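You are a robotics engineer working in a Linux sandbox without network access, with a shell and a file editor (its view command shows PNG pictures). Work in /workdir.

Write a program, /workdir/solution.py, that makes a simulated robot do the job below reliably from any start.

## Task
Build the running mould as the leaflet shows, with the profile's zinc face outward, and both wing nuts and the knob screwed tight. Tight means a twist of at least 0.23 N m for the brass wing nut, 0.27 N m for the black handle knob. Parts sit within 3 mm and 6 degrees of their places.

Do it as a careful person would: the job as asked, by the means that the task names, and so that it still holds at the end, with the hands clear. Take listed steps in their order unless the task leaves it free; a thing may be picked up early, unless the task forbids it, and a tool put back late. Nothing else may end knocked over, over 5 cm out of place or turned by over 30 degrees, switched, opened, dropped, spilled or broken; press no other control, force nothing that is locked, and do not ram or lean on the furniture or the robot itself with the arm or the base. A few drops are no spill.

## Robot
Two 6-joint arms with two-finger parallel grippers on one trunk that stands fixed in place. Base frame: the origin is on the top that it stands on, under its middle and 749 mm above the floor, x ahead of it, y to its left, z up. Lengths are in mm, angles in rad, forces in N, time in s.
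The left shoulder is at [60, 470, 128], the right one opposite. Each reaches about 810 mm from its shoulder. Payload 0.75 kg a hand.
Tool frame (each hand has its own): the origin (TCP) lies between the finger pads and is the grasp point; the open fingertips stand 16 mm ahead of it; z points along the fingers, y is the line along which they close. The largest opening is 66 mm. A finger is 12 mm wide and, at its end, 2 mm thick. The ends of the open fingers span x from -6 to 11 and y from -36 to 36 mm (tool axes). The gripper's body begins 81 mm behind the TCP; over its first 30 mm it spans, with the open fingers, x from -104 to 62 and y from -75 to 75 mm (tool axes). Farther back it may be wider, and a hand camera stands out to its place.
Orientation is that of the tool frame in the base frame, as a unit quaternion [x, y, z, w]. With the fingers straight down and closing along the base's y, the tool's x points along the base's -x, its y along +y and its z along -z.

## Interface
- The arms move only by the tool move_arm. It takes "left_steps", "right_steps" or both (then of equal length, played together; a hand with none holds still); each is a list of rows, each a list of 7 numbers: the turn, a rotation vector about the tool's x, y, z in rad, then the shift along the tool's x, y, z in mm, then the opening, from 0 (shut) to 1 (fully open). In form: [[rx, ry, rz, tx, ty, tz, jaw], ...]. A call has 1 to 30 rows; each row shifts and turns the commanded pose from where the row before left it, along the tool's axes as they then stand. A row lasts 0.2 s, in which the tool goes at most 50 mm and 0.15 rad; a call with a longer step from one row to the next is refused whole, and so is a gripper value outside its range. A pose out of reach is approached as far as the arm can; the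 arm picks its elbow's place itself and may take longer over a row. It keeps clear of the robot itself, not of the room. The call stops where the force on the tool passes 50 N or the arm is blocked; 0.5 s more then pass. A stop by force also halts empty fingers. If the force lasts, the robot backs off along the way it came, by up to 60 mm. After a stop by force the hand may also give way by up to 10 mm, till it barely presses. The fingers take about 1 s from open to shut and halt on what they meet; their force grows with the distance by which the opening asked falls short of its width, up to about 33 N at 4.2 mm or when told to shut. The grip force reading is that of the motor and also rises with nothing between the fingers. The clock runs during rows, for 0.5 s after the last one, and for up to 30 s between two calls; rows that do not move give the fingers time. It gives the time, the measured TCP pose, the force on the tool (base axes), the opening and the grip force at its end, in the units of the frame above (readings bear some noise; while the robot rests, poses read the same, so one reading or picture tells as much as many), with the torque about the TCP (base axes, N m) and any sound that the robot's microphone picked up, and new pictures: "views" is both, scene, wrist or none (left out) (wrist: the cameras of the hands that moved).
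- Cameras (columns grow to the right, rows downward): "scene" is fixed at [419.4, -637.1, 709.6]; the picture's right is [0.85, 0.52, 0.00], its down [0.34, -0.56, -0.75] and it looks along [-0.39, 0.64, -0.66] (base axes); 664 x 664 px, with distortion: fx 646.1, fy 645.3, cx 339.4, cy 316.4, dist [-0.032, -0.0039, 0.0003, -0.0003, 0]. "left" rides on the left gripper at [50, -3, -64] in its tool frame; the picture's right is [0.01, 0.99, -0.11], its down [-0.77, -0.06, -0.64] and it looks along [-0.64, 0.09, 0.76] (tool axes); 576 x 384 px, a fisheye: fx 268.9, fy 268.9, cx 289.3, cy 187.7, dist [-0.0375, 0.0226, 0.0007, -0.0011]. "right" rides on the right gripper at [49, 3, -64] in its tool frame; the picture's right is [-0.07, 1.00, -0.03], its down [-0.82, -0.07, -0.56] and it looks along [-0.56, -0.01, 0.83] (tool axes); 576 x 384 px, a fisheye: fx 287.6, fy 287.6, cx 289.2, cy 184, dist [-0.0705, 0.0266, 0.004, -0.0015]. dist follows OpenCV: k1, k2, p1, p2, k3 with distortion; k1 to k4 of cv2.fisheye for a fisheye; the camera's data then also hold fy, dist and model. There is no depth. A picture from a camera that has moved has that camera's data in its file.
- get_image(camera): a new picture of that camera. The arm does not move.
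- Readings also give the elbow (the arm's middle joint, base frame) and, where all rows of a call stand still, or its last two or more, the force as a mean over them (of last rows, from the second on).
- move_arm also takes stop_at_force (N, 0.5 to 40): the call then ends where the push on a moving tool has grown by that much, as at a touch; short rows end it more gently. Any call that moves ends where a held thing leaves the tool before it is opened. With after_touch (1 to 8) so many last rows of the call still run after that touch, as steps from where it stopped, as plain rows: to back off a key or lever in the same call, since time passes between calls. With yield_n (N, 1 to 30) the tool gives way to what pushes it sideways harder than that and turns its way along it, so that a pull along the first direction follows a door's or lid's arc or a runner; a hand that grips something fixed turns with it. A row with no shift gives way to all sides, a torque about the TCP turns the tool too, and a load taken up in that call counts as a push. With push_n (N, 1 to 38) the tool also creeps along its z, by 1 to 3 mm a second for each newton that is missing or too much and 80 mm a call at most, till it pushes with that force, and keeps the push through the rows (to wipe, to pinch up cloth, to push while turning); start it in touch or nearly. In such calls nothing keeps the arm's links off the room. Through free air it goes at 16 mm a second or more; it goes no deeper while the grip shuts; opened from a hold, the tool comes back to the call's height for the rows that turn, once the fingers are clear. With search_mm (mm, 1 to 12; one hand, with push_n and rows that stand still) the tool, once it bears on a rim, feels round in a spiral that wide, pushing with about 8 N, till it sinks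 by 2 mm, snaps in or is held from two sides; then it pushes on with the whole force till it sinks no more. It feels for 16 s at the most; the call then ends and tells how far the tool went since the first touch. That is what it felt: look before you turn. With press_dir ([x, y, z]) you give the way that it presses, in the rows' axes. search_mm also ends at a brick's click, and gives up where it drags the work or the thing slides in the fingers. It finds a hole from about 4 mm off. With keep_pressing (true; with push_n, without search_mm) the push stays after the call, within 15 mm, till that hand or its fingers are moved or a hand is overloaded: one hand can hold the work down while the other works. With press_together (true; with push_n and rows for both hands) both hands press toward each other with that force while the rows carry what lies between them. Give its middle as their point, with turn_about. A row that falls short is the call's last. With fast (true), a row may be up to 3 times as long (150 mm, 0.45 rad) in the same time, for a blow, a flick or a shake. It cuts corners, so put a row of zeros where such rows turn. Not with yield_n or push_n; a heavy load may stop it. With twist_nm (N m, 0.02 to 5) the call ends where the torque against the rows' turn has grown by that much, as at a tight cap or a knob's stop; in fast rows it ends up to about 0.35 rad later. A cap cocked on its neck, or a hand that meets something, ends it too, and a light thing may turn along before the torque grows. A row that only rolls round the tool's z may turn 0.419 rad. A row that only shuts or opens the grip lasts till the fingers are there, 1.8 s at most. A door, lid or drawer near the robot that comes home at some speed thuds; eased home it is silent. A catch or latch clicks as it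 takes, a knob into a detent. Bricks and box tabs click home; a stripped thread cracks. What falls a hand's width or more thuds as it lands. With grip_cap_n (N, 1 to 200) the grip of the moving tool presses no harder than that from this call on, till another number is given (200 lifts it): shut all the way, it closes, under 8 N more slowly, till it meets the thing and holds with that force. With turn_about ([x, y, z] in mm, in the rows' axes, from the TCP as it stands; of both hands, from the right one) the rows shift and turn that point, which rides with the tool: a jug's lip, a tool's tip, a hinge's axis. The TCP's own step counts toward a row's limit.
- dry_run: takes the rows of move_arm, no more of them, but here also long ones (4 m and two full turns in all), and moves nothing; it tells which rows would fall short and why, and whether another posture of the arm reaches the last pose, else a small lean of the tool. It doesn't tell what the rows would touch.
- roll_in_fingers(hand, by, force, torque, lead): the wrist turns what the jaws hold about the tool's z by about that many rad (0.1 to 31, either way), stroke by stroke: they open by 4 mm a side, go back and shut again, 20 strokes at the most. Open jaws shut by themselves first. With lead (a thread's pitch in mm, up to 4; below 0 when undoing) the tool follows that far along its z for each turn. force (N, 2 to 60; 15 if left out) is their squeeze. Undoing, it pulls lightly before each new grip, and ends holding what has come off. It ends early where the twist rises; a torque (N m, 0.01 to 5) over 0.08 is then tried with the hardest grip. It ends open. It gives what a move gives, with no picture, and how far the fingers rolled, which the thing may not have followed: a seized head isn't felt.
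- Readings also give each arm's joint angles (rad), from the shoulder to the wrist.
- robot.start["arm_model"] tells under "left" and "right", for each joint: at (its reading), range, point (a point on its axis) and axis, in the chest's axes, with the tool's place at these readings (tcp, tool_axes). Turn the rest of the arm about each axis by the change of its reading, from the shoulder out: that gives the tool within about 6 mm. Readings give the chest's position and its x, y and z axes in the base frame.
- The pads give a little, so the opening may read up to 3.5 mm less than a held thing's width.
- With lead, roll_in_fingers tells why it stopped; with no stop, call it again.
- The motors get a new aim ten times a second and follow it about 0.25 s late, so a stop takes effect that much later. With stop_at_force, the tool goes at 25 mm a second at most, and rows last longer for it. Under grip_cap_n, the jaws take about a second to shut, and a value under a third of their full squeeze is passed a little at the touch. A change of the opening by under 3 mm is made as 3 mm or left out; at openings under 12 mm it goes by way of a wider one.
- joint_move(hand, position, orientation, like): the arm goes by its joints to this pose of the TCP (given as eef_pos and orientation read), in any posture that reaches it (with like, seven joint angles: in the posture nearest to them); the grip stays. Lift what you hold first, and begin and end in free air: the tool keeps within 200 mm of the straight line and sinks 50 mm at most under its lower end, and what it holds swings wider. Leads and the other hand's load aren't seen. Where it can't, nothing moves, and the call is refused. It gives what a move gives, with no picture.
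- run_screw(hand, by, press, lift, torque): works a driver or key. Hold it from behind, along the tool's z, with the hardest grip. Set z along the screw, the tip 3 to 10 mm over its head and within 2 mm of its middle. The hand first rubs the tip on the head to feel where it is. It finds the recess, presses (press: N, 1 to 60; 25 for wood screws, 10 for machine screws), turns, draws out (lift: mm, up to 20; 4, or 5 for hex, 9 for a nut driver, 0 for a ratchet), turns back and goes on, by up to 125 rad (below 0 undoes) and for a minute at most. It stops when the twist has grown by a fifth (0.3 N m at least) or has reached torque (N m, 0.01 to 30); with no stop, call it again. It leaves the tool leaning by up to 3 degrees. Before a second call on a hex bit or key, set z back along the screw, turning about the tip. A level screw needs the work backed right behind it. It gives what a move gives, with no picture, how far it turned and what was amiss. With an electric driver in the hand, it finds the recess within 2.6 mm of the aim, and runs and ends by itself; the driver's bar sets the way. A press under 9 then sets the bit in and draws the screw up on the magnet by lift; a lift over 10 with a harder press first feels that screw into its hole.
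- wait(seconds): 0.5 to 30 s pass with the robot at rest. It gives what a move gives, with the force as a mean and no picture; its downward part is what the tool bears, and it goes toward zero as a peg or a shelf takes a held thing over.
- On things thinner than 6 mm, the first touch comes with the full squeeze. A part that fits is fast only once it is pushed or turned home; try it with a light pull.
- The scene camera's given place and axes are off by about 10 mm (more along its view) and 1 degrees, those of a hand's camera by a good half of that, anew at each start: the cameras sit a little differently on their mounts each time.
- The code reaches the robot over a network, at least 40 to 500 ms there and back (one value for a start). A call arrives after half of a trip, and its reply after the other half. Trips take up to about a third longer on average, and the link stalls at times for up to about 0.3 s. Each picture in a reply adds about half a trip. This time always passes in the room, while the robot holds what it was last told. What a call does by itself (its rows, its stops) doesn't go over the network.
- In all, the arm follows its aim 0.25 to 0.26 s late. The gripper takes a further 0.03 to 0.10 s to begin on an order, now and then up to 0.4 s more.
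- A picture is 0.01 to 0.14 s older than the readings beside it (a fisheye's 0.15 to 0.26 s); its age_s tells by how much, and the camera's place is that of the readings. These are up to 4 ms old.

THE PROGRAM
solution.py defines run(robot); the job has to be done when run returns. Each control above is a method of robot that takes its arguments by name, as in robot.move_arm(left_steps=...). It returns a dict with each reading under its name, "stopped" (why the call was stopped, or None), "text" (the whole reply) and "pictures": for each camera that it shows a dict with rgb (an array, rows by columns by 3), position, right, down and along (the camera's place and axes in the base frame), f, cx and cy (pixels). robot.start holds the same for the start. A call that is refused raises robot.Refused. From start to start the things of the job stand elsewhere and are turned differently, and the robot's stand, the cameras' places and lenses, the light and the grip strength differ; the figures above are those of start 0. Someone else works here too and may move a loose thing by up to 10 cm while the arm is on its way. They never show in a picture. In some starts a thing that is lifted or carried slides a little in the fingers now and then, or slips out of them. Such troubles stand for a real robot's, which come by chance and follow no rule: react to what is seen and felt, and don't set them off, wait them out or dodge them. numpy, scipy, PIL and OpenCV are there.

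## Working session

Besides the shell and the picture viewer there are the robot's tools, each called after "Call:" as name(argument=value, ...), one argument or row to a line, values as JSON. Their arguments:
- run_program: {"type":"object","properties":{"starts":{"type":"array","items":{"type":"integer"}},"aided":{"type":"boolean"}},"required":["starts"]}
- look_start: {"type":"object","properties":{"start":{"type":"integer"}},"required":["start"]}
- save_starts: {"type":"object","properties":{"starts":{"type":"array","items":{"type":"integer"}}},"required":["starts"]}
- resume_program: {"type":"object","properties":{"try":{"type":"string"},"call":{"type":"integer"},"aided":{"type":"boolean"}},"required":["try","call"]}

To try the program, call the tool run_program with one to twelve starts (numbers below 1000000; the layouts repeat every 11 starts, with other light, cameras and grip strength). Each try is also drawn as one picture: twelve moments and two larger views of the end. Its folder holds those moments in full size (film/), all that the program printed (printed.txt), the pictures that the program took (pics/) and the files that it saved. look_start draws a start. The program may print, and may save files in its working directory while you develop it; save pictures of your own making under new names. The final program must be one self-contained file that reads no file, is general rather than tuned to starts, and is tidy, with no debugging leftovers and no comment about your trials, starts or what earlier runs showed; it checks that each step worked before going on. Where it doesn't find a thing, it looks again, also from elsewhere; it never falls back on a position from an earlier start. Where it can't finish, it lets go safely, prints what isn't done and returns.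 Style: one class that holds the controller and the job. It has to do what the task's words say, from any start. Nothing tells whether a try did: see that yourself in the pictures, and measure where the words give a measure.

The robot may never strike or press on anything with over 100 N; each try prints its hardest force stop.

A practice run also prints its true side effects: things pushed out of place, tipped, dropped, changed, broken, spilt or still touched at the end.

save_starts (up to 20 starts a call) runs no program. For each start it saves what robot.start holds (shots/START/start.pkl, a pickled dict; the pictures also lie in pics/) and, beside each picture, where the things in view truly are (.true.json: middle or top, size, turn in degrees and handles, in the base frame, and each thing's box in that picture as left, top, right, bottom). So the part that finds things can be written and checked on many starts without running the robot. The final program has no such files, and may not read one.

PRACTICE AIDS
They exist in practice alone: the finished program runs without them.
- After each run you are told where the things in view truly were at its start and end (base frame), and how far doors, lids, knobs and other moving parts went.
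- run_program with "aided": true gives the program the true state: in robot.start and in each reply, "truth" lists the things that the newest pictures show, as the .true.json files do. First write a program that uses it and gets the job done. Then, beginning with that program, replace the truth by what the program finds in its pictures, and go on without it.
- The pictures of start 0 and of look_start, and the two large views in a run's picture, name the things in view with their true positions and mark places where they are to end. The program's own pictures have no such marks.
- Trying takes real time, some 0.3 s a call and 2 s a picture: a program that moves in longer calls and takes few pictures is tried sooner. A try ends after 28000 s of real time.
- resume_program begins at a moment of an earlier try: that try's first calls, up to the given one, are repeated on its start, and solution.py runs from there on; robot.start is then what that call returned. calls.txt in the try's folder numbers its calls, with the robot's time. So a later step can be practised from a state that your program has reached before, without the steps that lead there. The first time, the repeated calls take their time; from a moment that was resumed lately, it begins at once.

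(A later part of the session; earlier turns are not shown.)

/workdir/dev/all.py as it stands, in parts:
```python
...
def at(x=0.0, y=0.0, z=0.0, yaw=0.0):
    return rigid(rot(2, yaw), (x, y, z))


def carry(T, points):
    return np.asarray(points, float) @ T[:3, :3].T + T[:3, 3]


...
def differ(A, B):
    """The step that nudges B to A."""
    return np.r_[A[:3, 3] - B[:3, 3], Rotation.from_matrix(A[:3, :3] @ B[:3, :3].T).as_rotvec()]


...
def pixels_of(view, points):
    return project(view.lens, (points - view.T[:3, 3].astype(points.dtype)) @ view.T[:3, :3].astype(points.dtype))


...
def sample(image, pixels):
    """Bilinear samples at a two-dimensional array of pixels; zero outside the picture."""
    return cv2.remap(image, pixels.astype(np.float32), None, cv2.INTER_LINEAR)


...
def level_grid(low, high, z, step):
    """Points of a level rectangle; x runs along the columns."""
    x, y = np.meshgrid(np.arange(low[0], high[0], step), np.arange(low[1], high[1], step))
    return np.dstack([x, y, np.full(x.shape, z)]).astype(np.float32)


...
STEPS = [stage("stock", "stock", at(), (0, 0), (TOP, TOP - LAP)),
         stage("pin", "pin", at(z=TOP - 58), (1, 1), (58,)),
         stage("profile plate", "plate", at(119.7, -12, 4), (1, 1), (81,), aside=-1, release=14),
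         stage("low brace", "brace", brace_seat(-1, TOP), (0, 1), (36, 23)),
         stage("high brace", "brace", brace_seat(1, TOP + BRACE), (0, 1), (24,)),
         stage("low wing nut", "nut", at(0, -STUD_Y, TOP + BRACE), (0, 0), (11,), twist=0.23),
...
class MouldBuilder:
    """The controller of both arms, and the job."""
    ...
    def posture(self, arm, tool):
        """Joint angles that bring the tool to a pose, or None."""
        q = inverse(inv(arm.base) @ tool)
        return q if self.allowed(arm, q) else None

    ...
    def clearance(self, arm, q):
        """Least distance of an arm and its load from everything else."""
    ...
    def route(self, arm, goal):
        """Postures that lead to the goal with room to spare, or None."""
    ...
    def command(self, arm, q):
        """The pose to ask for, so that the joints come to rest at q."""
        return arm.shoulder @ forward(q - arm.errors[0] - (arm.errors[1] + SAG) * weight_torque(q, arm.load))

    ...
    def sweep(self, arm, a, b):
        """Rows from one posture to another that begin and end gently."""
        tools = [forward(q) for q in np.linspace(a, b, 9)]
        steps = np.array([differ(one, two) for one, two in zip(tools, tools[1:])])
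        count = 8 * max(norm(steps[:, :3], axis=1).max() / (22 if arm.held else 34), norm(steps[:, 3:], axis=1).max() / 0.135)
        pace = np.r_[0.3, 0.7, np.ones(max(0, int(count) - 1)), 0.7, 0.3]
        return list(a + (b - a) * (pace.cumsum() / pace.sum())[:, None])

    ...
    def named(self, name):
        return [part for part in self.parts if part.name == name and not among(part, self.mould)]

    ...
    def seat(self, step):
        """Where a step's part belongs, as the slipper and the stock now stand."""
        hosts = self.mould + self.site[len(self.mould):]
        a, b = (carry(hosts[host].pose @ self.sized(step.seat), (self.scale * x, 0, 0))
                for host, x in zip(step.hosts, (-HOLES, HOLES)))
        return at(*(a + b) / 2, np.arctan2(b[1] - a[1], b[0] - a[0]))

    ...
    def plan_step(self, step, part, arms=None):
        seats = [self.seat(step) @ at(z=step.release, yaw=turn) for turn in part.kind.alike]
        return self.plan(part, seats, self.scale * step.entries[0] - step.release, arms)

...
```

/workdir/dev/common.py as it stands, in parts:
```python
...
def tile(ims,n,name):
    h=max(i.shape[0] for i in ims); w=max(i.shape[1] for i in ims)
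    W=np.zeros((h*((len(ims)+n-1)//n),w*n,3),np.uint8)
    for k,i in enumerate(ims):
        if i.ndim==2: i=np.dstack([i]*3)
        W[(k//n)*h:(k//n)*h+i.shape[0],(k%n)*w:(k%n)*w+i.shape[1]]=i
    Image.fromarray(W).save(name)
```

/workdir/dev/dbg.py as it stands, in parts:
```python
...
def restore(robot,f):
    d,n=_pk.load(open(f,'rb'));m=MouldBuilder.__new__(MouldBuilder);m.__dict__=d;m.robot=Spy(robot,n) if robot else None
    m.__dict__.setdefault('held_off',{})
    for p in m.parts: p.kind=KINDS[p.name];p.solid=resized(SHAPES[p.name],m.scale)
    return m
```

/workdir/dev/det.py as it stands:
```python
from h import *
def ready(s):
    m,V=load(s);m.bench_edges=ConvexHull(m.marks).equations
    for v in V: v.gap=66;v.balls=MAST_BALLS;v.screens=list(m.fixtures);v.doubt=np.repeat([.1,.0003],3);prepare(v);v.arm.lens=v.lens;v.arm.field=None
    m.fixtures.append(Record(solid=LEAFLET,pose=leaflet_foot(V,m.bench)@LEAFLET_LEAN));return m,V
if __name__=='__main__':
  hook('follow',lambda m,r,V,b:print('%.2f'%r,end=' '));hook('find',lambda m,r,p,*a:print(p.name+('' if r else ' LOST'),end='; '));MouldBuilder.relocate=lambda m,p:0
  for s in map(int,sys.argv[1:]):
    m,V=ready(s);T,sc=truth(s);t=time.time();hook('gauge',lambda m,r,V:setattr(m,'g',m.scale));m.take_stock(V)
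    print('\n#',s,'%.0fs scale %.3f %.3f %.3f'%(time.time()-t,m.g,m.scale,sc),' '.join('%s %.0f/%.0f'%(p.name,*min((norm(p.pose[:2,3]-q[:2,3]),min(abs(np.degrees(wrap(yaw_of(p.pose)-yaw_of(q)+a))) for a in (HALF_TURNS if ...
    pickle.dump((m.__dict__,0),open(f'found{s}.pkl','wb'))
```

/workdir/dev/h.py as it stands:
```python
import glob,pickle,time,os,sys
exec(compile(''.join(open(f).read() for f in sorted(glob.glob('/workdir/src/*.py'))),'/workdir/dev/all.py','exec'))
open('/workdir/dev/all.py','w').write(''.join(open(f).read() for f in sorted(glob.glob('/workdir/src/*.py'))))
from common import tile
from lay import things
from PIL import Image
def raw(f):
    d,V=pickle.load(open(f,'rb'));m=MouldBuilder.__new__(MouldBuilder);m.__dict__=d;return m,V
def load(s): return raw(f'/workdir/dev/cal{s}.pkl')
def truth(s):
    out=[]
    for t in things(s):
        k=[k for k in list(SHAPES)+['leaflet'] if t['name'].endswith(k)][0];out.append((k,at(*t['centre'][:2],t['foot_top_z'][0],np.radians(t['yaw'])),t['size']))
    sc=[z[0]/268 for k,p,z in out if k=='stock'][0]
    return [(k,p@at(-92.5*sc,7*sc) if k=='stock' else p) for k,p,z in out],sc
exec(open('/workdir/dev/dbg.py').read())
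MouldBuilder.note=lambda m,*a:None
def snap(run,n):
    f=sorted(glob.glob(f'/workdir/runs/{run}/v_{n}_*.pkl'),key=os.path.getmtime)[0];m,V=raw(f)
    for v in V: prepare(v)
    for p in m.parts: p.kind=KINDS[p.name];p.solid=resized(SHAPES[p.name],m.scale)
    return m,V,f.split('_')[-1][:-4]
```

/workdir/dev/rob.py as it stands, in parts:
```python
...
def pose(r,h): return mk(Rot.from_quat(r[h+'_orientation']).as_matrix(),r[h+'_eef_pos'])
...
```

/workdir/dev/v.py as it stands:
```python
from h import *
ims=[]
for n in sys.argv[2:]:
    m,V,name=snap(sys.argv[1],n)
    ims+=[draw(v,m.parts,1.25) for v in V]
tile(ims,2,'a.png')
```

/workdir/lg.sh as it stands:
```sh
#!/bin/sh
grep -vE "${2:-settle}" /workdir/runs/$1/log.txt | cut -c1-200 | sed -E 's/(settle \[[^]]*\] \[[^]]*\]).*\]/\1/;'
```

```bash
cd /workdir && for s in 12 14 15 18 19; do echo "== $s"; grep -E "tight|seated|released|\?|refused" runs/026_start$s/log.txt | cut -c1-190 | tail -13; done
```

```text
== 12
  628 seated [0.1 0.9 -0.3 0.1 0.8 -0.6]
  697 released [-0.0 1.3 -0.2 -0.0 0.5 -1.7]
  697 seated [-0.0 1.3 -0.2 -0.0 0.5 -1.7]
  758 released [-0.1 0.1 7.2]
  872 tight 14.30 0.14 [0.0 2.8 3.4 3.1 3.3 3.8 3.4 3.9 3.2 3.9 4.2 4.1 4.3 4.5 4.1 4.5 4.4 4.5 4.7] [123.2 16.1 103.4]
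  883 seated [0.0 -0.1 -0.1]
  970 released [-0.2 0.4 7.7]
  1077 tight 17.50 0.12 [0.0 3.9 4.4 4.3 4.3 4.0 4.3 4.2 4.8] [231.7 110.4 104.5]
  1088 seated [-0.1 0.3 0.4]
  1142 released [-0.4 0.6 7.7]
  1255 tight 33.90 0.17 [0.0 -1.5 1.1 2.4 2.2 2.1 2.2 2.4 2.6 2.2 2.4 1.8 2.4 2.4 2.4 2.1 2.5 2.6 2.5 2.9 2.4 2.9 2.8 2.6 2.9] [261.0 -34.1 92.8]
  1280 tight 33.90 0.18 [0.0 -2.7 1.7 3.9 4.1 5.0 5.2 5.0 4.9 4.9 4.3 4.3 5.2 4.8 5.0 4.8 4.8 4.7 5.7] [261.1 -34.1 92.8]
  1291 seated [-0.3 0.4 1.0]
== 14
  630 released [1.0 0.5 -0.3 1.0 -0.9 -0.2]
  630 seated [1.0 0.5 -0.3 1.0 -0.9 -0.2]
  708 released [0.7 0.1 0.2 0.7 -1.0 0.3]
  708 seated [0.7 0.1 0.2 0.7 -1.0 0.3]
  771 released [-0.2 -0.2 6.4]
  873 tight 14.80 0.15 [0.0 1.7 2.3 2.8 2.3 2.8 3.4 3.2 2.8 3.1 2.4 2.7 4.7] [116.4 33.5 108.6]
  884 seated [-0.3 -0.2 0.1]
  934 released [0.2 0.1 6.6]
  1030 tight 14.80 0.09 [0.0 3.3 4.4 3.9 3.8 4.8] [116.4 38.5 108.4]
  1041 seated [-0.1 0.1 0.6]
  1100 released [0.6 0.2 6.4]
  1207 tight 34.60 0.16 [0.0 -0.7 2.4 2.2 2.4 2.9 2.7 2.6 3.3 3.7 3.5 3.6 3.5 3.9 3.9 4.1 4.1 3.9 4.1 3.6 4.6 4.7 4.8 4.7 5.3] [185.2 -81.6 108.7]
  1218 seated [0.1 0.4 -0.1]
== 15
  463 seated [-0.6 1.1 -0.2 -0.6 0.4 -0.2]
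  530 released [0.1 0.5 -0.3 0.1 0.1 -0.1]
  530 seated [0.1 0.5 -0.3 0.1 0.1 -0.1]
  597 released [-0.0 -0.1 6.4]
  690 tight 14.30 0.11 [0.0 1.2 4.0 4.1 4.0 4.3 4.8] [311.6 -67.1 103.9]
  701 seated [-0.3 0.3 -0.0]
  781 released [-0.2 0.0 6.4]
  890 tight 14.30 0.11 [0.0 2.9 3.2 3.4 3.6 4.2 4.1 3.7 3.9 4.1 4.4 4.2 4.3 4.9] [311.2 -66.6 104.2]
  901 seated [-0.1 0.2 0.4]
  946 released [0.1 0.0 6.7]
  1053 tight 33.30 0.15 [0.0 -2.2 2.4 3.0 2.5 3.0 2.5 3.1 3.0 3.0 3.0 3.3 2.8 2.7 2.9 3.1 3.4 3.4 2.9 3.3 2.8 3.1 3.2 3.2 3.3] [175.1 -21.7 94.4]
  1065 tight 33.30 0.15 [0.0 -1.5 0.5 3.0 5.2 5.4] [175.5 -21.3 94.5]
  1076 seated [-0.4 -0.3 0.1]
== 18
  430 released [1.0 -0.4 2.3 1.0 -0.9 5.3]
  430 seated [1.0 -0.4 2.3 1.0 -0.9 5.3]
  505 released [0.8 -0.7 -0.8 0.8 -1.2 -0.1]
  505 seated [0.8 -0.7 -0.8 0.8 -1.2 -0.1]
  879 released [1.1 -0.2 -1.1 1.1 -0.1 -0.0]
  879 seated [1.1 -0.2 -1.1 1.1 -0.1 -0.0]
  922 released [-0.2 -0.2 5.7]
  1011 tight 15.20 0.14 [0.0 1.9 4.2 3.9 4.4 4.5 4.4 4.8] [98.5 31.7 107.3]
  1022 seated [-0.1 -0.1 0.2]
  1108 released [0.0 0.3 5.6]
  1212 tight 15.10 0.14 [0.0 2.5 3.3 3.4 3.0 3.5 3.0 3.3 3.8 4.2 4.0 3.4 4.3 4.4 3.9 4.4 4.4 4.2 4.3 4.5 4.5 4.8] [98.1 36.0 107.4]
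  1223 seated [-0.0 0.2 0.3]
  1308 released [0.4 0.2 5.9]
== 19
  430 seated [3.6 1.7 -0.0]
  479 released [-2.2 -1.2 16.8 -2.2 -1.8 16.1]
  479 seated [-2.2 -1.2 16.8 -2.2 -1.8 16.1]
  540 released [0.9 0.6 -0.2 0.9 -0.9 1.1]
  540 seated [0.9 0.6 -0.2 0.9 -0.9 1.1]
  611 released [0.2 0.9 -0.5 0.2 0.8 0.0]
  611 seated [0.2 0.9 -0.5 0.2 0.8 0.0]
  671 released [-0.1 -0.1 5.9]
  773 tight 14.20 0.14 [0.0 2.4 3.6 3.8 3.5 3.5 3.8 4.1 3.7 4.0 4.2 4.4 4.6 4.2 4.9] [225.5 63.5 105.6]
  784 seated [-0.1 0.1 0.1]
  840 released [-0.1 0.1 5.9]
  940 tight 14.60 0.15 [0.0 2.3 3.7 3.9 3.4 3.7 4.0 3.7 4.1 4.0 3.6 4.3 4.2 4.6] [226.4 63.2 105.5]
  951 seated [0.0 0.6 0.1]
```

```bash
cd /workdir && head -30 runs/026_start13/err.txt | grep -A1 "File" | grep -v "^--" | cut -c1-150; tail -12 runs/026_start13/log.txt | cut -c1-200; tail -9 runs/026_start13/calls.txt; echo == 20;  ./lg.sh 026_start20 | tail -12;  grep -A1 File runs/026_start20/err.txt | grep -v "^--\|File"| cut -c1-150
```

```text
  File "solution.py", line 1765, in run
    for st in STEPS: m.mount(st)
  File "solution.py", line 1706, in g
    r=f(self,*a,**k);after(self,r,*a,**k);return r
  File "solution.py", line 1663, in mount
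    plan = self.fetch(step)
  File "solution.py", line 1656, in fetch
    elif self.take(plan):
  File "solution.py", line 1706, in g
    r=f(self,*a,**k);after(self,r,*a,**k);return r
  File "solution.py", line 1440, in take
    if not self.straddle(plan, [part]):
  File "solution.py", line 1417, in straddle
    self.approach(arm, clear @ part.pose @ plan.grasp)
  File "solution.py", line 1401, in approach
    return self.travel(arm, q)
  File "solution.py", line 937, in travel
    self.glide(arm, route)
  File "solution.py", line 929, in glide
    if not self.play(arm, rows):
  File "solution.py", line 897, in play
    if self.send(arm, self.rows(arm, aims), **options):
  154 lower [203.9 60.0 5.0] [-0.7 -1.9 -1.6] False
  155 lower [204.6 60.2 3.0] [-0.5 -1.6 2.5] False
  156 lower [204.3 61.1 2.7] [-1.8 5.7 -2.7] True
  161 TRUE slipper [200.0, 60.0, 58.0] yaw -70.00 tilt 0
  161 follow slipper 1 0.37 [1.2 3.7 -0.2 -0.0 -0.0 0.4]
  161 follow slipper 1 0.88 [1.6 -15.3 -0.2 0.0 -0.0 0.3]
  161 == checkpoint slipper t 254.60 cpu 78
   refused 164 move_arm row 1 steps farther than a row can; nothing moved
  164 == checkpoint failed t 261.90 cpu 78
  164 gap 65.80
  166 gap 66.00
  168 rss 453
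159 253.5 s move_arm
160 254.6 s wait
161 254.8 s get_image
162 261.0 s move_arm
163 261.9 s joint_move
164 263.1 s wait
165 263.3 s get_image
166 264.5 s wait
167 264.6 s get_image
== 20
  194 follow stock 1 0.73 [0.4 0.1 -0.0 0.0 -0.1 -0.1]
  200 follow stock 1 0.74 [0.2 0.3 0.1 -0.1 -0.1 -0.0]
  204 lower [-72.0 194.3 7.4] [-2.1 -1.0 4.3] False
  205 lower [-71.9 194.5 0.1] [-1.3 -1.7 4.1] False
  206 grip 17.10 17.80 33.10
  207 take stock True left tilt 0.00 0.05
  209 TRUE stock [-62.0, 195.0, 93.0] yaw 94.00 tilt 1
  209 follow stock 1 0.93 [0.1 0.5 0.4 -0.3 0.7 -0.0]
  209 == checkpoint failed t 366.60 cpu 80
  209 gap 17.10
  211 gap 66.10
  213 rss 496
    for st in STEPS: m.mount(st)
    r=f(self,*a,**k);after(self,r,*a,**k);return r
    self.insert(step, plan)
    r=f(self,*a,**k);after(self,r,*a,**k);return r
    self.approach(arm, tool(entries[0] + 8))
    return self.travel(arm, q)
    raise RuntimeError(f"the {arm.name} arm finds no free way")
```

```bash
cd /workdir && ./lg.sh 026_start11 "settle|follow" | sed -n '/checkpoint low brace/,$p' | head -60
```

```text
  572 == checkpoint low brace t 770.30 cpu 103
  621 lower [-109.0 -334.1 10.7] [-1.0 1.3 2.7] False
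  622 lower [-109.0 -334.1 10.7] [-1.3 1.9 4.0] False
  623 drag False [-24.6 -261.8 -9.1 1.4] [-21.8 -331.8 -9.3 1.4] [-87.6 0.0 17.1]
  641 find brace True [-21.9 -331.7 -9.3 1.4]
  717 lower [-109.0 -334.2 9.8] [-0.5 0.8 3.3] False
  718 lower [-109.0 -334.2 9.8] [0.9 0.8 2.8] False
  719 drag False [-24.9 -261.8 -9.3 1.4] [-21.9 -331.5 -9.3 1.5] [-87.6 0.0 17.1]
  735 find brace True [-22.1 -331.2 -9.3 1.4]
  819 lower [-109.8 -334.4 10.9] [0.3 0.7 4.1] False
  820 lower [-109.8 -334.4 10.8] [-1.0 1.1 3.8] False
  821 drag False [-25.1 -261.3 -9.3 1.4] [-21.5 -331.6 -9.3 1.5] [-87.6 0.0 17.1]
  838 find brace True [-21.9 -331.5 -9.4 1.3]
  883 lower [-109.8 -334.9 10.4] [-2.4 -0.8 3.9] False
  884 lower [-109.8 -334.9 10.4] [-1.1 0.5 4.8] False
  885 drag False [-24.9 -261.6 -9.4 1.3] [-21.8 -331.5 -9.6 1.4] [-87.6 0.0 17.1]
  901 find brace True [-21.8 -331.3 -9.4 1.4]
  929 lower [-109.4 -334.2 10.7] [-0.1 0.4 4.0] False
  930 lower [-109.4 -334.2 10.7] [-0.9 1.2 4.4] False
  931 drag False [-24.7 -261.4 -9.4 1.4] [-21.8 -331.5 -9.3 1.5] [-87.6 0.0 17.1]
  949 find brace True [-21.8 -331.8 -9.3 1.3]
  949 == checkpoint failed t 1107.50 cpu 115
  949 gap 66.00
  951 gap 38.90
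  953 rss 493
```

```bash
cd /workdir && ./lg.sh 026_start17 "settle|follow" | sed -n '/checkpoint low brace/,$p' | head -14;  ./lg.sh 026_start18 "settle|follow" | sed -n '/checkpoint low brace/,/checkpoint high brace/p' | head -40; cd dev; ls ../runs/026_start11/v_6[12]*; python3 v.py 026_start11 $(ls ../runs/026_start11/v_6[12]* | sed 's/.*v_\([0-9]*\)_.*/\1/' | tail -2)
```

```text
  528 == checkpoint low brace t 737.70 cpu 113
  605 lower [-106.4 -334.5 10.3] [-0.2 1.0 4.0] False
  606 lower [-106.4 -334.5 10.3] [0.7 1.2 3.3] False
  607 drag False [-31.7 -268.8 -5.1 0.7] [-2.3 -332.7 -5.6 0.7] [-103.8 0.0 17.1]
  623 find brace True [-2.9 -332.2 -5.3 0.7]
  732 lower [-107.0 -334.2 10.5] [0.2 1.4 2.7] False
  733 lower [-107.0 -334.2 10.5] [0.3 2.5 3.4] False
  734 drag False [-32.4 -268.6 -5.3 0.7] [-2.5 -332.6 -5.6 0.7] [-103.8 0.0 17.1]
  751 find brace True [-2.7 -332.5 -5.5 0.6]
  800 lower [-107.0 -334.0 10.5] [-0.5 1.4 5.0] False
  801 lower [-107.0 -334.0 10.5] [-0.5 1.7 3.9] False
  802 drag False [-32.1 -268.9 -5.5 0.6] [-2.3 -332.3 -5.5 0.8] [-103.8 0.0 17.1]
  819 find brace True [-2.6 -332.1 -5.7 0.6]
  895 lower [-106.6 -335.0 10.1] [1.1 1.9 3.4] False
  505 == checkpoint low brace t 688.40 cpu 128
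  808 lower [144.5 -329.7 4.5] [1.2 1.8 3.5] False
  809 lower [144.5 -329.4 0.8] [2.2 0.7 3.2] False
  810 lower [144.5 -329.3 0.7] [1.0 0.9 5.2] False
  811 grip 25.40 26.10 33.30
  818 TRUE brace [28.0, -283.0, 1.0] yaw -170.00 tilt 0
  818 drag True [29.8 -278.0 -5.7 9.3] [27.0 -282.5 -5.8 9.3] [106.0 0.0 16.6]
  831 lower [33.0 -281.8 5.2] [0.2 1.8 3.9] False
  832 lower [33.2 -282.5 0.9] [-0.4 1.2 1.9] True
  833 lower [33.2 -282.5 0.9] [-0.2 1.1 2.3] False
  834 grip 25.00 26.10 32.40
  835 take brace True right tilt 0.00 0.00
  837 TRUE brace [28.0, -287.0, 41.0] yaw -170.00 tilt 1
  843 watcher True [-4.7 165.3 121.3]
  845 TRUE brace [136.0, -28.0, 135.0] yaw -58.00 tilt 0
  847 off [-1.9 1.2 36.6 -1.9 0.7 38.1] [5.9 5.7 -2.3]
  857 TRUE brace [136.0, -27.0, 130.0] yaw -58.00 tilt 0
  859 TRUE brace [180.0, 51.0, 86.0] yaw -2.00 tilt 0
  859 off [-0.3 0.3 31.2 -0.3 0.5 32.1] [4.3 2.4 0.8]
  860 lower [132.7 -22.1 5.6] [-0.3 0.9 2.4] False
  861 lower [132.3 -21.0 -0.4] [0.8 1.3 3.4] False
  863 TRUE brace [136.0, -25.0, 114.0] yaw -58.00 tilt 0
  865 off [0.8 0.4 15.5 0.8 0.1 15.9] [-0.1 4.5 -1.8]
  866 lower [132.5 -21.0 4.6] [0.9 0.7 2.7] False
  867 lower [132.6 -20.8 2.0] [1.5 1.9 6.7] False
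  868 lower [132.3 -21.9 2.4] [-2.0 -8.9 -1.8] True
  870 TRUE brace [136.0, -25.0, 99.0] yaw -58.00 tilt 0
  872 off [1.0 -0.2 -1.3 1.0 -0.1 0.3] [4.8 8.8 0.7]
  872 == checkpoint inserted high brace t 818.70 cpu 135
  879 released [1.1 -0.2 -1.1 1.1 -0.1 -0.0]
  879 seated [1.1 -0.2 -1.1 1.1 -0.1 -0.0]
  879 == checkpoint high brace t 827.40 cpu 136
../runs/026_start11/v_615_brace.pkl
```

View /workdir/runs/026_start11/film.png

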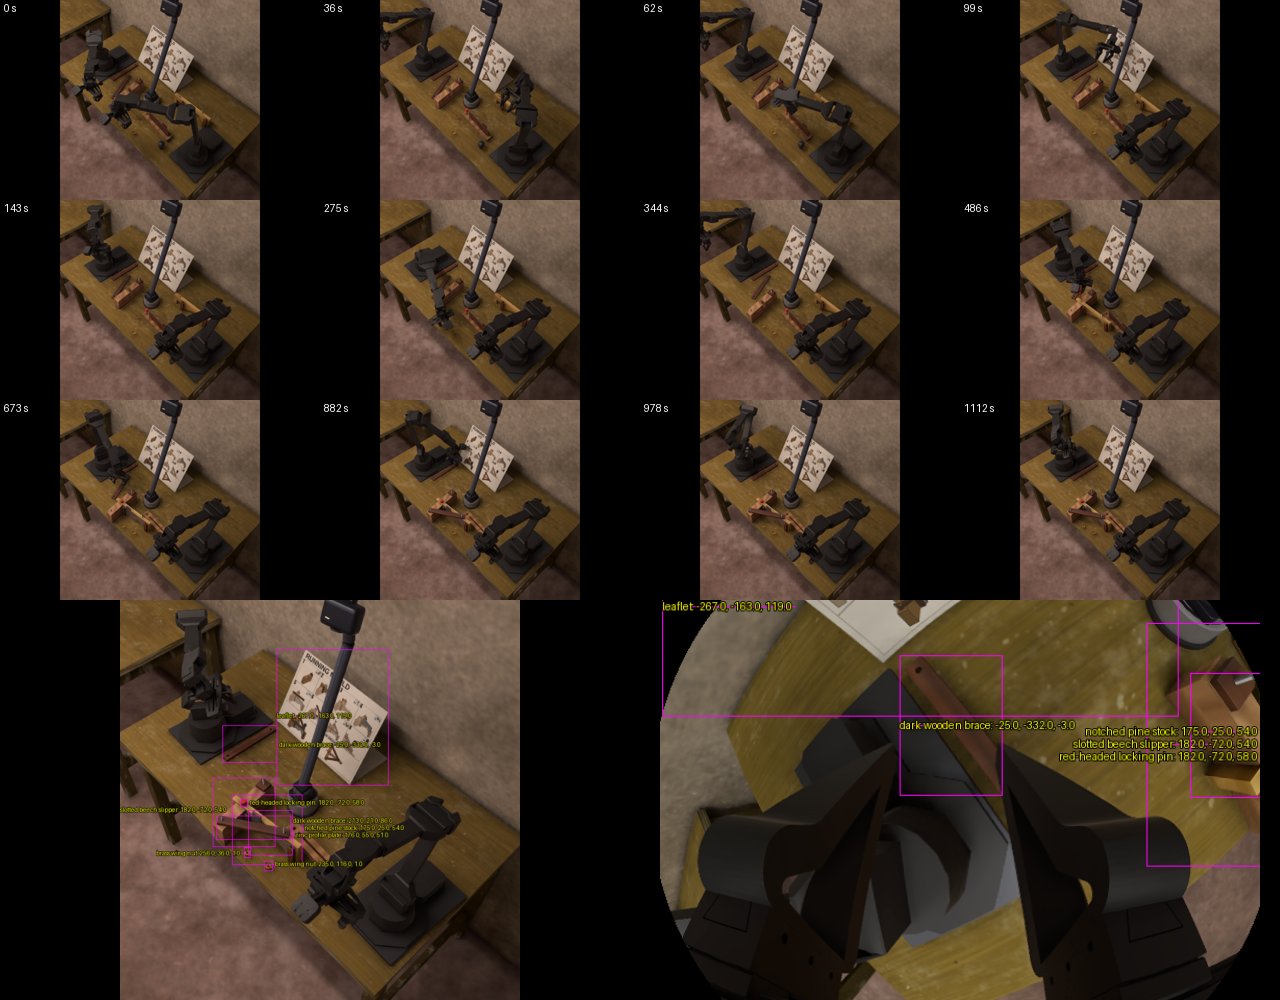

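```bash
cd /workdir/dev && cat > t1.py <<'E'
from det import *
ims=[]
for s,y0 in ((0,-620),(7,-620),(8,260),(4,260)):
    m,V=ready(s)
    g=level_grid((-200,y0),(300,y0+360),m.bench+8,0.8)
    L=[];W=[]
    for v in V:
        px=pixels_of(v,g);w=sample(v.mask,px)*((v.T[2,3])/norm(g-v.T[:3,3].astype(np.float32),axis=2))**12
        L.append(sample(v.tone,px));W.append(w)
    L=np.array(L);W=np.array(W);im=(L*W[...,None]).sum(0)/(W.sum(0)[...,None]+1e-12)
    im=(255*(im/255)**.6).astype(np.uint8).copy()
    for f in m.fixtures[:2]:
        for b in f.solid.boxes:
            a,c=((carry(f.pose,b)[:,:2]-(-200,y0))/.8).astype(int);cv2.rectangle(im,tuple(map(int,a)),tuple(map(int,c)),(0,255,255),1)
    ims.append(im)
tile(ims,2,'b.png')
E
python3 t1.py
```

```text
(no output)
```

View /workdir/dev/b.png

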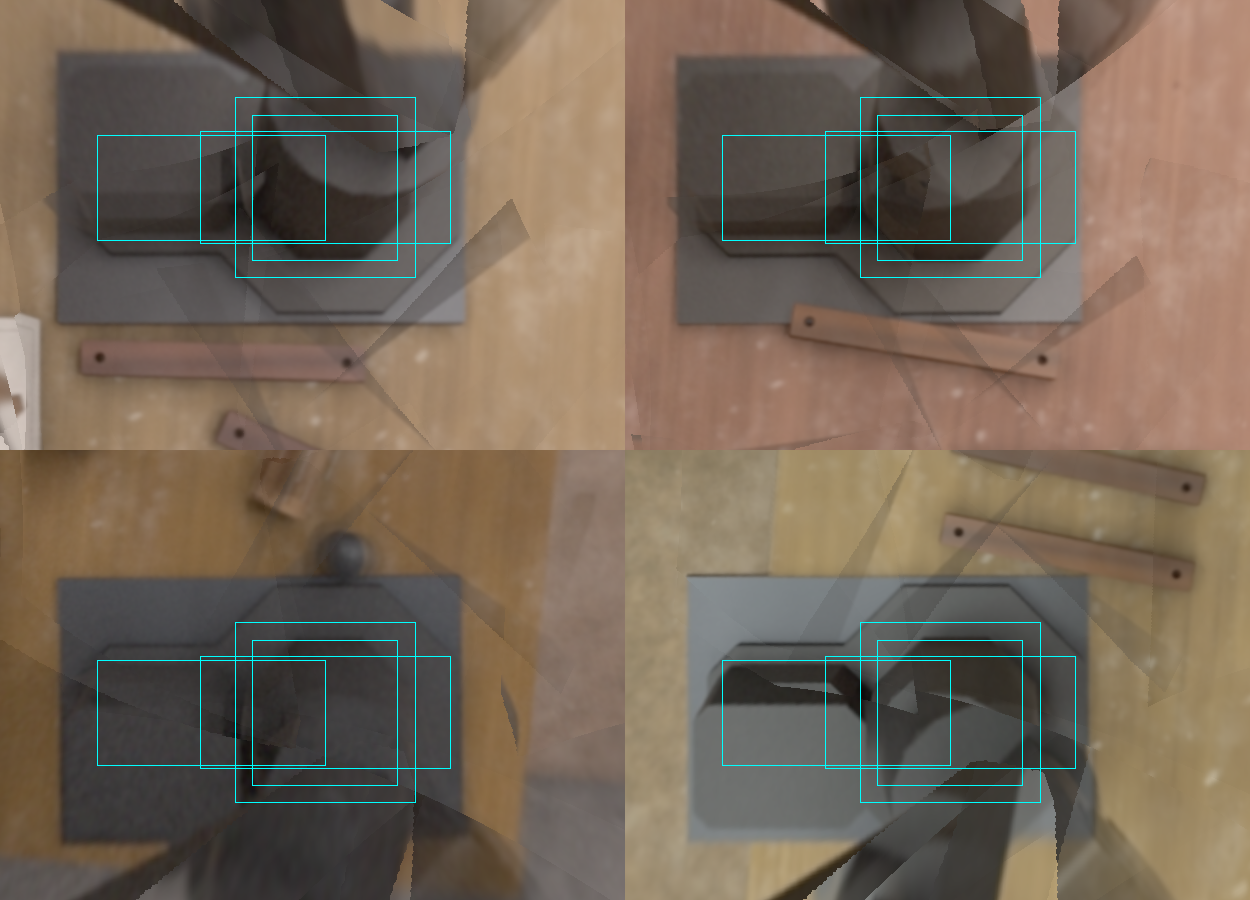

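View /workdir/dev/a.png

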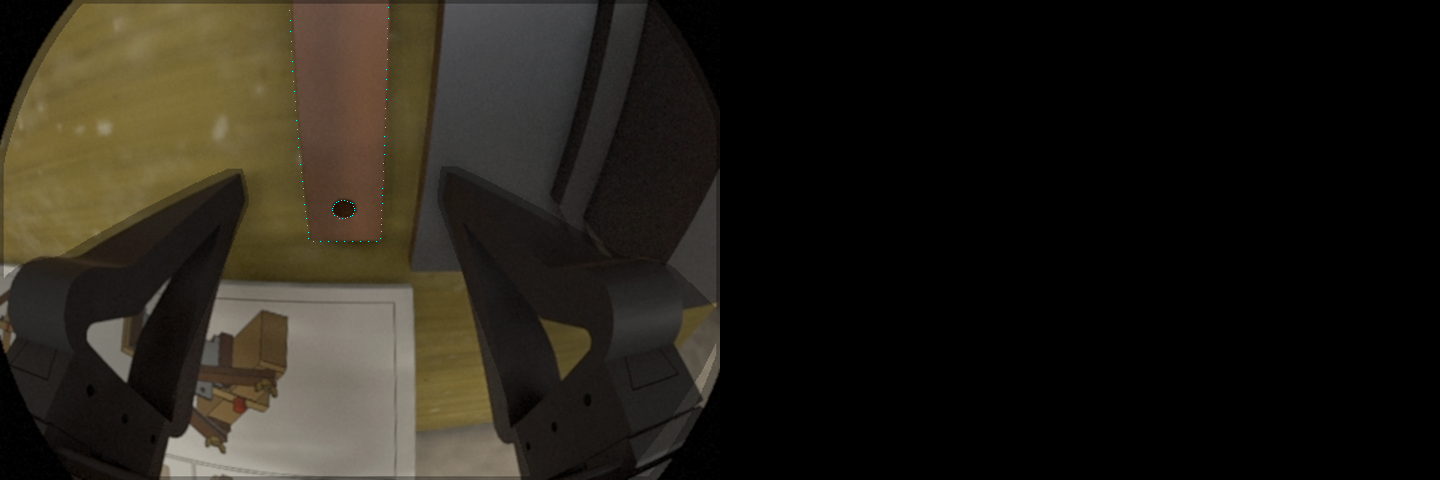

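```bash
cd /workdir/dev && cat > t1.py <<'E'
from h import *
m=restore(None,'../runs/026_start13/ck_164.pkl');MouldBuilder.meets_base=lambda *a:False
for a in m.arms: print(a.name,a.q,differ(a.aim,m.command(a,a.q)))
pl=m.plan_step(STEPS[0],m.named('stock')[0]);a=pl.arm;q=m.posture(a,at(z=63)@pl.part.pose@pl.grasp);print(a.name,q)
r=m.route(a,q);print(r)
rows=m.sweep(a,a.q,r[0]);R=np.array(m.rows(a,[m.command(a,q) for q in rows]));print(norm(R[:,:3],axis=1),norm(R[:,3:6],axis=1))
m=restore(None,'../runs/026_start20/ck_209.pkl');a=m.arms[0];st=STEPS[0]
tool=m.seat(st)@at(z=m.scale*85+8)@inv(a.grip)
q=m.posture(a,at(z=25)@tool);print(a.q,q,m.clearance(a,a.q),m.clearance(a,q))
print([round(m.clearance(a,x)) for x in np.linspace(a.q,q,20)])
for k in range(3):
    t=time.time();print(m.route(a,q),time.time()-t)
E
python3 t1.py
```

```text
left [-0.  -0.4  1.6 -0.   1.8 -0. ] [0. 0. 0. 0. 0. 0.]
right [ 0.  -0.4  1.6  0.   1.8  0. ] [-10.48   2.52  -3.22   0.06   0.06  -0.11]
right [ 0.85 -0.22  2.12 -0.    1.25 -0.06]
[array([ 0.85, -0.22,  2.12, -0.  ,  1.25, -0.06])]
[0.16 0.07 0.09 0.09 0.09 0.09 0.09 0.09 0.09 0.09 0.07 0.03] [14.33 21.71 31.4  31.8  32.12 32.36 32.5  32.55 32.51 32.37 22.53  9.62]
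[-2.01 -0.09  2.06  0.    1.18  2.62] [-1.44  0.61  0.79 -0.01  1.74  0.83] 27.475556258602026 32.068035594363494
[27, 7, -11, -30, -30, -19, -5, -20, -35, -32, -14, -26, -50, -50, -26, -1, 19, 30, 31, 32]
[array([-1.64, -0.52,  1.54, -0.22,  2.13,  2.54]), array([-1.  ,  0.6 ,  0.44, -0.48,  1.6 ,  1.69]), array([-1.44,  0.61,  0.79, -0.01,  1.74,  0.83])] 0.4601106643676758
[array([-2.03, -0.22,  1.81,  0.12,  1.63,  2.92]), array([-1.  ,  0.43,  0.69, -0.14,  2.05,  0.48]), array([-1.44,  0.61,  0.79, -0.01,  1.74,  0.83])] 0.3465754985809326
[array([-2.18, -0.39,  1.6 , -0.01,  1.84,  2.88]), array([-1.08,  0.55,  0.46, -0.25,  2.01,  1.39]), array([-1.44,  0.61,  0.79, -0.01,  1.74,  0.83])] 0.4271693229675293
```

```bash
cd /workdir && ./lg.sh 026_start16 "settle" | sed -n '/checkpoint pin/,$p' | head -50; echo; ./lg.sh 026_start18 "settle" | tail -22;  echo; ./lg.sh 026_start19 "settle|follow sl|TRUE" | sed -n '/checkpoint high wing/,$p' | head -50
```

```text
  314 == checkpoint pin t 483.20 cpu 99
  320 follow block 1 0.62 [4.2 -2.1 -0.8 0.0 0.0 -0.7]
  320 follow block 1 0.69 [4.6 -2.1 -0.5 -0.0 0.0 -0.7]
  320 follow plate 1 0.25 [1.1 5.1 0.5 -0.4 -0.5 -0.7]
  320 follow plate 1 0.31 [7.3 1.5 0.1 -3.0 0.7 -0.3]
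  320 follow plate 1 0.36 [7.7 5.3 -0.2 0.0 1.3 0.3]
  320 follow plate 1 0.37 [2.8 -1.8 -0.0 0.1 0.1 4.7]
  320 follow plate 1 0.35 [-5.5 15.9 -0.0 -0.5 0.1 -3.9]
  324 follow block 1 0.28 [0.7 -1.8 -0.3 0.2 0.0 -1.6]
  324 follow block 1 0.33 [0.7 -1.9 -0.3 0.1 -0.0 -1.8]
  324 follow block 1 0.35 [1.5 -1.7 0.0 0.1 0.1 -1.8]
  324 follow block 1 0.22 [-15.4 -23.8 -0.7 -0.2 0.1 0.1]
  324 follow block 1 0.18 [-24.5 -23.6 -0.5 -0.1 -0.0 -0.2]
  324 follow plate 1 0.35 [1.3 -1.0 0.4 -2.6 -0.1 -0.1]
  324 follow plate 1 0.44 [1.9 4.1 0.1 0.1 0.0 0.4]
  324 follow plate 1 0.27 [-11.9 -5.1 -0.2 -1.4 0.0 2.5]
  324 follow plate 1 0.43 [-10.4 -7.2 -0.6 -0.3 1.0 4.1]
  324 follow plate 1 0.28 [-12.2 11.9 -0.2 -0.4 0.3 -6.3]
  328 lower [66.5 195.1 9.9] [-0.3 3.8 0.6] True
  329 lower [66.2 194.9 9.9] [-0.7 2.1 0.1] True
  330 take plate False left tilt 0.00 0.02
  348 find plate True [52.9 201.6 -1.0 -80.6]
  352 follow block 1 0.53 [0.7 1.5 0.3 -0.1 -0.0 1.3]
  352 follow block 1 0.54 [0.8 1.6 0.3 -0.1 -0.0 1.3]
  352 follow block 1 0.55 [0.8 1.7 0.3 -0.0 -0.0 1.3]
  352 follow block 1 0.21 [-0.4 -0.1 -0.9 -0.1 -0.1 -0.1]
  352 follow block 1 0.21 [-0.4 -0.1 -0.9 -0.1 -0.1 -0.1]
  352 follow plate 1 0.39 [1.1 6.0 0.4 -0.9 -0.4 -0.2]
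  352 follow plate 1 0.09 [6.5 0.8 0.1 -0.1 0.3 4.2]
  352 follow plate 1 0.15 [-5.2 2.6 -0.3 1.1 0.7 4.2]
  352 follow plate 1 0.08 [7.1 2.4 -0.2 0.8 0.6 4.1]
  352 follow plate 1 0.21 [9.0 -10.2 -0.1 0.3 -0.2 12.7]
  356 follow block 1 0.38 [0.1 5.0 0.3 -0.2 -0.1 -0.4]
  356 follow block 1 0.13 [-0.2 -0.1 0.1 -0.2 -0.0 0.2]
  356 follow block 1 0.26 [0.5 -14.9 0.5 0.1 -0.0 2.2]
  356 follow block 1 0.27 [-0.9 -25.4 -0.1 0.0 0.0 -1.5]
  356 follow block 1 0.17 [-6.0 -7.6 0.1 -0.0 0.1 3.4]
  356 follow plate 1 0.46 [-0.1 0.6 0.2 -0.2 -0.2 -0.2]
  356 follow plate 1 0.47 [-0.3 0.6 0.2 -0.2 -0.1 -0.2]
  356 follow plate 1 0.47 [-0.3 0.6 0.2 -0.2 -0.1 -0.2]
  356 follow plate 1 0.46 [-0.3 0.6 0.2 -0.2 -0.1 -0.2]
  356 follow plate 1 0.46 [-0.3 0.6 0.2 -0.2 -0.1 -0.2]
  360 lower [55.0 204.4 4.5] [-0.2 -0.7 3.9] False
  361 lower [54.9 204.4 0.5] [-0.1 0.2 2.8] False
  362 grip 3.60 4.67 32.50
  363 take plate True left tilt 0.00 0.02
  365 TRUE plate [55.0, 205.0, 86.0] yaw -81.00 tilt 1
  365 follow plate 1 0.78 [-0.3 0.7 1.2 0.5 0.0 0.9]
  371 watcher True [79.4 -62.6 99.2]
  373 TRUE plate [118.0, 1.0, 138.0] yaw -131.00 tilt 1

  1308 follow slipper 2 0.62 [-0.4 -0.1 -0.8 0.0 0.0 0.0]
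  1308 follow slipper 2 0.62 [-0.4 -0.1 -0.8 0.0 0.0 0.0]
  1308 follow slipper 2 0.62 [-0.4 -0.1 -0.8 0.0 0.0 0.0]
  1308 follow slipper 2 0.62 [-0.4 -0.1 -0.8 0.0 0.0 0.0]
  1308 follow slipper 2 0.62 [-0.4 -0.1 -0.8 0.0 0.0 0.0]
  1308 released [0.4 0.2 5.9]
  1308 == checkpoint before screw t 1587.00 cpu 165
  1308 screwing right 0.69 [-70.8 0.0 16.6] 20.00
  1315 follow slipper 1 0.93 [-0.1 -0.9 -0.6 0.0 -0.1 -0.1]
  1319 follow slipper 1 1.00 [-0.1 -0.2 -0.5 -0.1 -0.0 0.0]
  1323 lower [251.7 47.5 5.9] [1.5 -2.2 3.4] False
  1324 lower [252.0 47.5 -0.1] [2.0 -3.1 5.1] False
  1325 grip 25.00 26.10 32.80
  1330 follow slipper 1 0.92 [-0.7 0.9 -1.1 0.0 0.1 -0.1]
  1334 follow slipper 1 0.83 [0.1 -0.1 -1.0 -0.0 0.1 -0.0]
  1338 lower [86.1 52.9 32.7] [-1.0 -11.0 -5.2] True
  1339 lower [86.4 53.2 29.5] [-0.2 -10.1 -5.1] True
  1340 lower [86.1 55.2 28.7] [0.1 9.3 3.4] True
  1341 == checkpoint failed t 1643.50 cpu 167
  1341 gap 25.00
  1343 gap 50.10
  1345 rss 491

  951 == checkpoint high wing nut t 1465.10 cpu 128
  957 follow knob 1 1.04 [-0.3 -0.6 0.6 0.0 0.0 0.0]
  961 follow knob 1 1.04 [-0.1 0.1 0.8 0.0 0.0 0.0]
  965 lower [74.1 333.4 5.2] [0.6 -1.8 3.9] False
  966 lower [74.1 333.8 0.2] [0.9 -0.5 2.8] False
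  967 grip 33.50 36.62 32.70
  968 take knob True left tilt 10.00 0.26
  970 follow knob 1 0.87 [0.5 0.0 0.2 -0.3 -0.6 -0.1]
  976 watcher True [182.9 -91.6 69.7]
  980 follow knob 2 0.80 [-1.5 -0.1 -2.1 -0.0 -3.7 0.1]
  980 off [0.2 -4.2 25.5] [-18.2 -58.1 1.4]
  988 follow knob 2 0.87 [-0.0 0.1 -0.2 0.2 -0.2 0.0]
  988 off [-0.2 -0.6 18.8] [-7.3 -4.5 6.3]
  996 follow knob 2 0.88 [0.2 -0.2 0.0 -0.3 0.2 -0.0]
  996 off [0.0 -0.1 19.3] [2.9 -3.6 0.8]
  997 lower [240.7 74.6 9.2] [-0.2 0.5 2.4] True
  998 lower [240.9 74.5 9.1] [0.0 -0.3 -1.3] True
  1002 follow knob 2 0.86 [-0.3 0.1 0.0 0.1 0.4 0.0]
  1002 off [-0.4 -0.9 12.6] [-1.6 -1.2 1.2]
  1007 follow knob 2 0.89 [-0.5 0.2 0.2 0.2 -2.3 0.0]
  1007 off [0.9 -1.1 20.2] [-8.0 -34.7 -6.0]
  1017 follow knob 2 0.89 [0.1 -0.1 -0.2 0.1 0.3 0.0]
  1017 off [0.4 0.7 18.5] [-2.6 2.3 -1.0]
  1018 lower [239.2 76.3 9.6] [-3.1 5.3 -1.9] True
  1019 lower [239.4 76.8 9.6] [-1.8 4.7 -1.9] True
  1023 follow knob 2 0.90 [-0.2 0.2 -0.1 0.0 0.1 -0.1]
  1023 off [1.5 1.2 13.4] [-1.2 2.6 -0.5]
  1028 follow knob 2 0.89 [-0.1 0.3 0.4 -0.0 -0.1 -0.1]
  1028 off [2.6 2.0 20.7] [4.7 5.0 -0.1]
  1034 follow knob 2 0.87 [-0.2 -0.2 -0.2 -0.1 0.1 -0.0]
  1034 off [-0.2 -0.5 18.0] [2.3 -0.2 3.8]
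  1035 lower [240.5 75.2 9.7] [-1.5 3.8 -1.5] True
  1036 lower [240.4 75.6 9.8] [-3.2 3.8 -2.8] True
  1040 follow knob 2 0.88 [0.5 -0.0 0.2 -0.1 0.2 -0.0]
  1040 off [1.0 0.5 13.3] [9.4 2.0 0.0]
  1045 follow knob 2 0.91 [-0.5 -0.2 0.2 -0.2 0.3 -0.1]
  1045 off [2.0 1.2 21.2] [16.1 5.6 -2.7]
  1051 follow knob 2 0.90 [0.1 0.4 0.1 0.1 0.1 -0.1]
  1051 off [-1.3 -0.4 18.8] [-5.1 -2.5 5.7]
  1052 lower [240.1 74.1 9.7] [4.3 -5.4 3.0] True
  1053 lower [240.1 74.0 9.6] [-0.9 1.9 1.4] True
  1057 follow knob 2 0.88 [0.4 -0.0 0.3 -0.3 2.6 -0.1]
  1057 off [-1.1 1.1 12.9] [5.2 34.2 6.6]
  1062 follow knob 2 0.84 [-0.1 -0.0 -0.2 -0.3 0.2 -0.1]
  1062 off [0.5 2.5 18.6] [19.1 38.4 7.8]
  1068 follow knob 2 0.86 [0.4 0.1 -0.2 -0.3 0.1 -0.1]
  1068 off [-0.4 -1.0 19.6] [0.3 -3.6 6.1]
  1069 lower [241.1 74.4 9.0] [-1.9 3.5 0.7] True
  1070 lower [241.3 74.2 9.0] [0.2 -1.3 -0.5] True
  1074 follow knob 2 0.91 [-0.6 -0.0 -0.0 0.2 -2.1 0.1]
```

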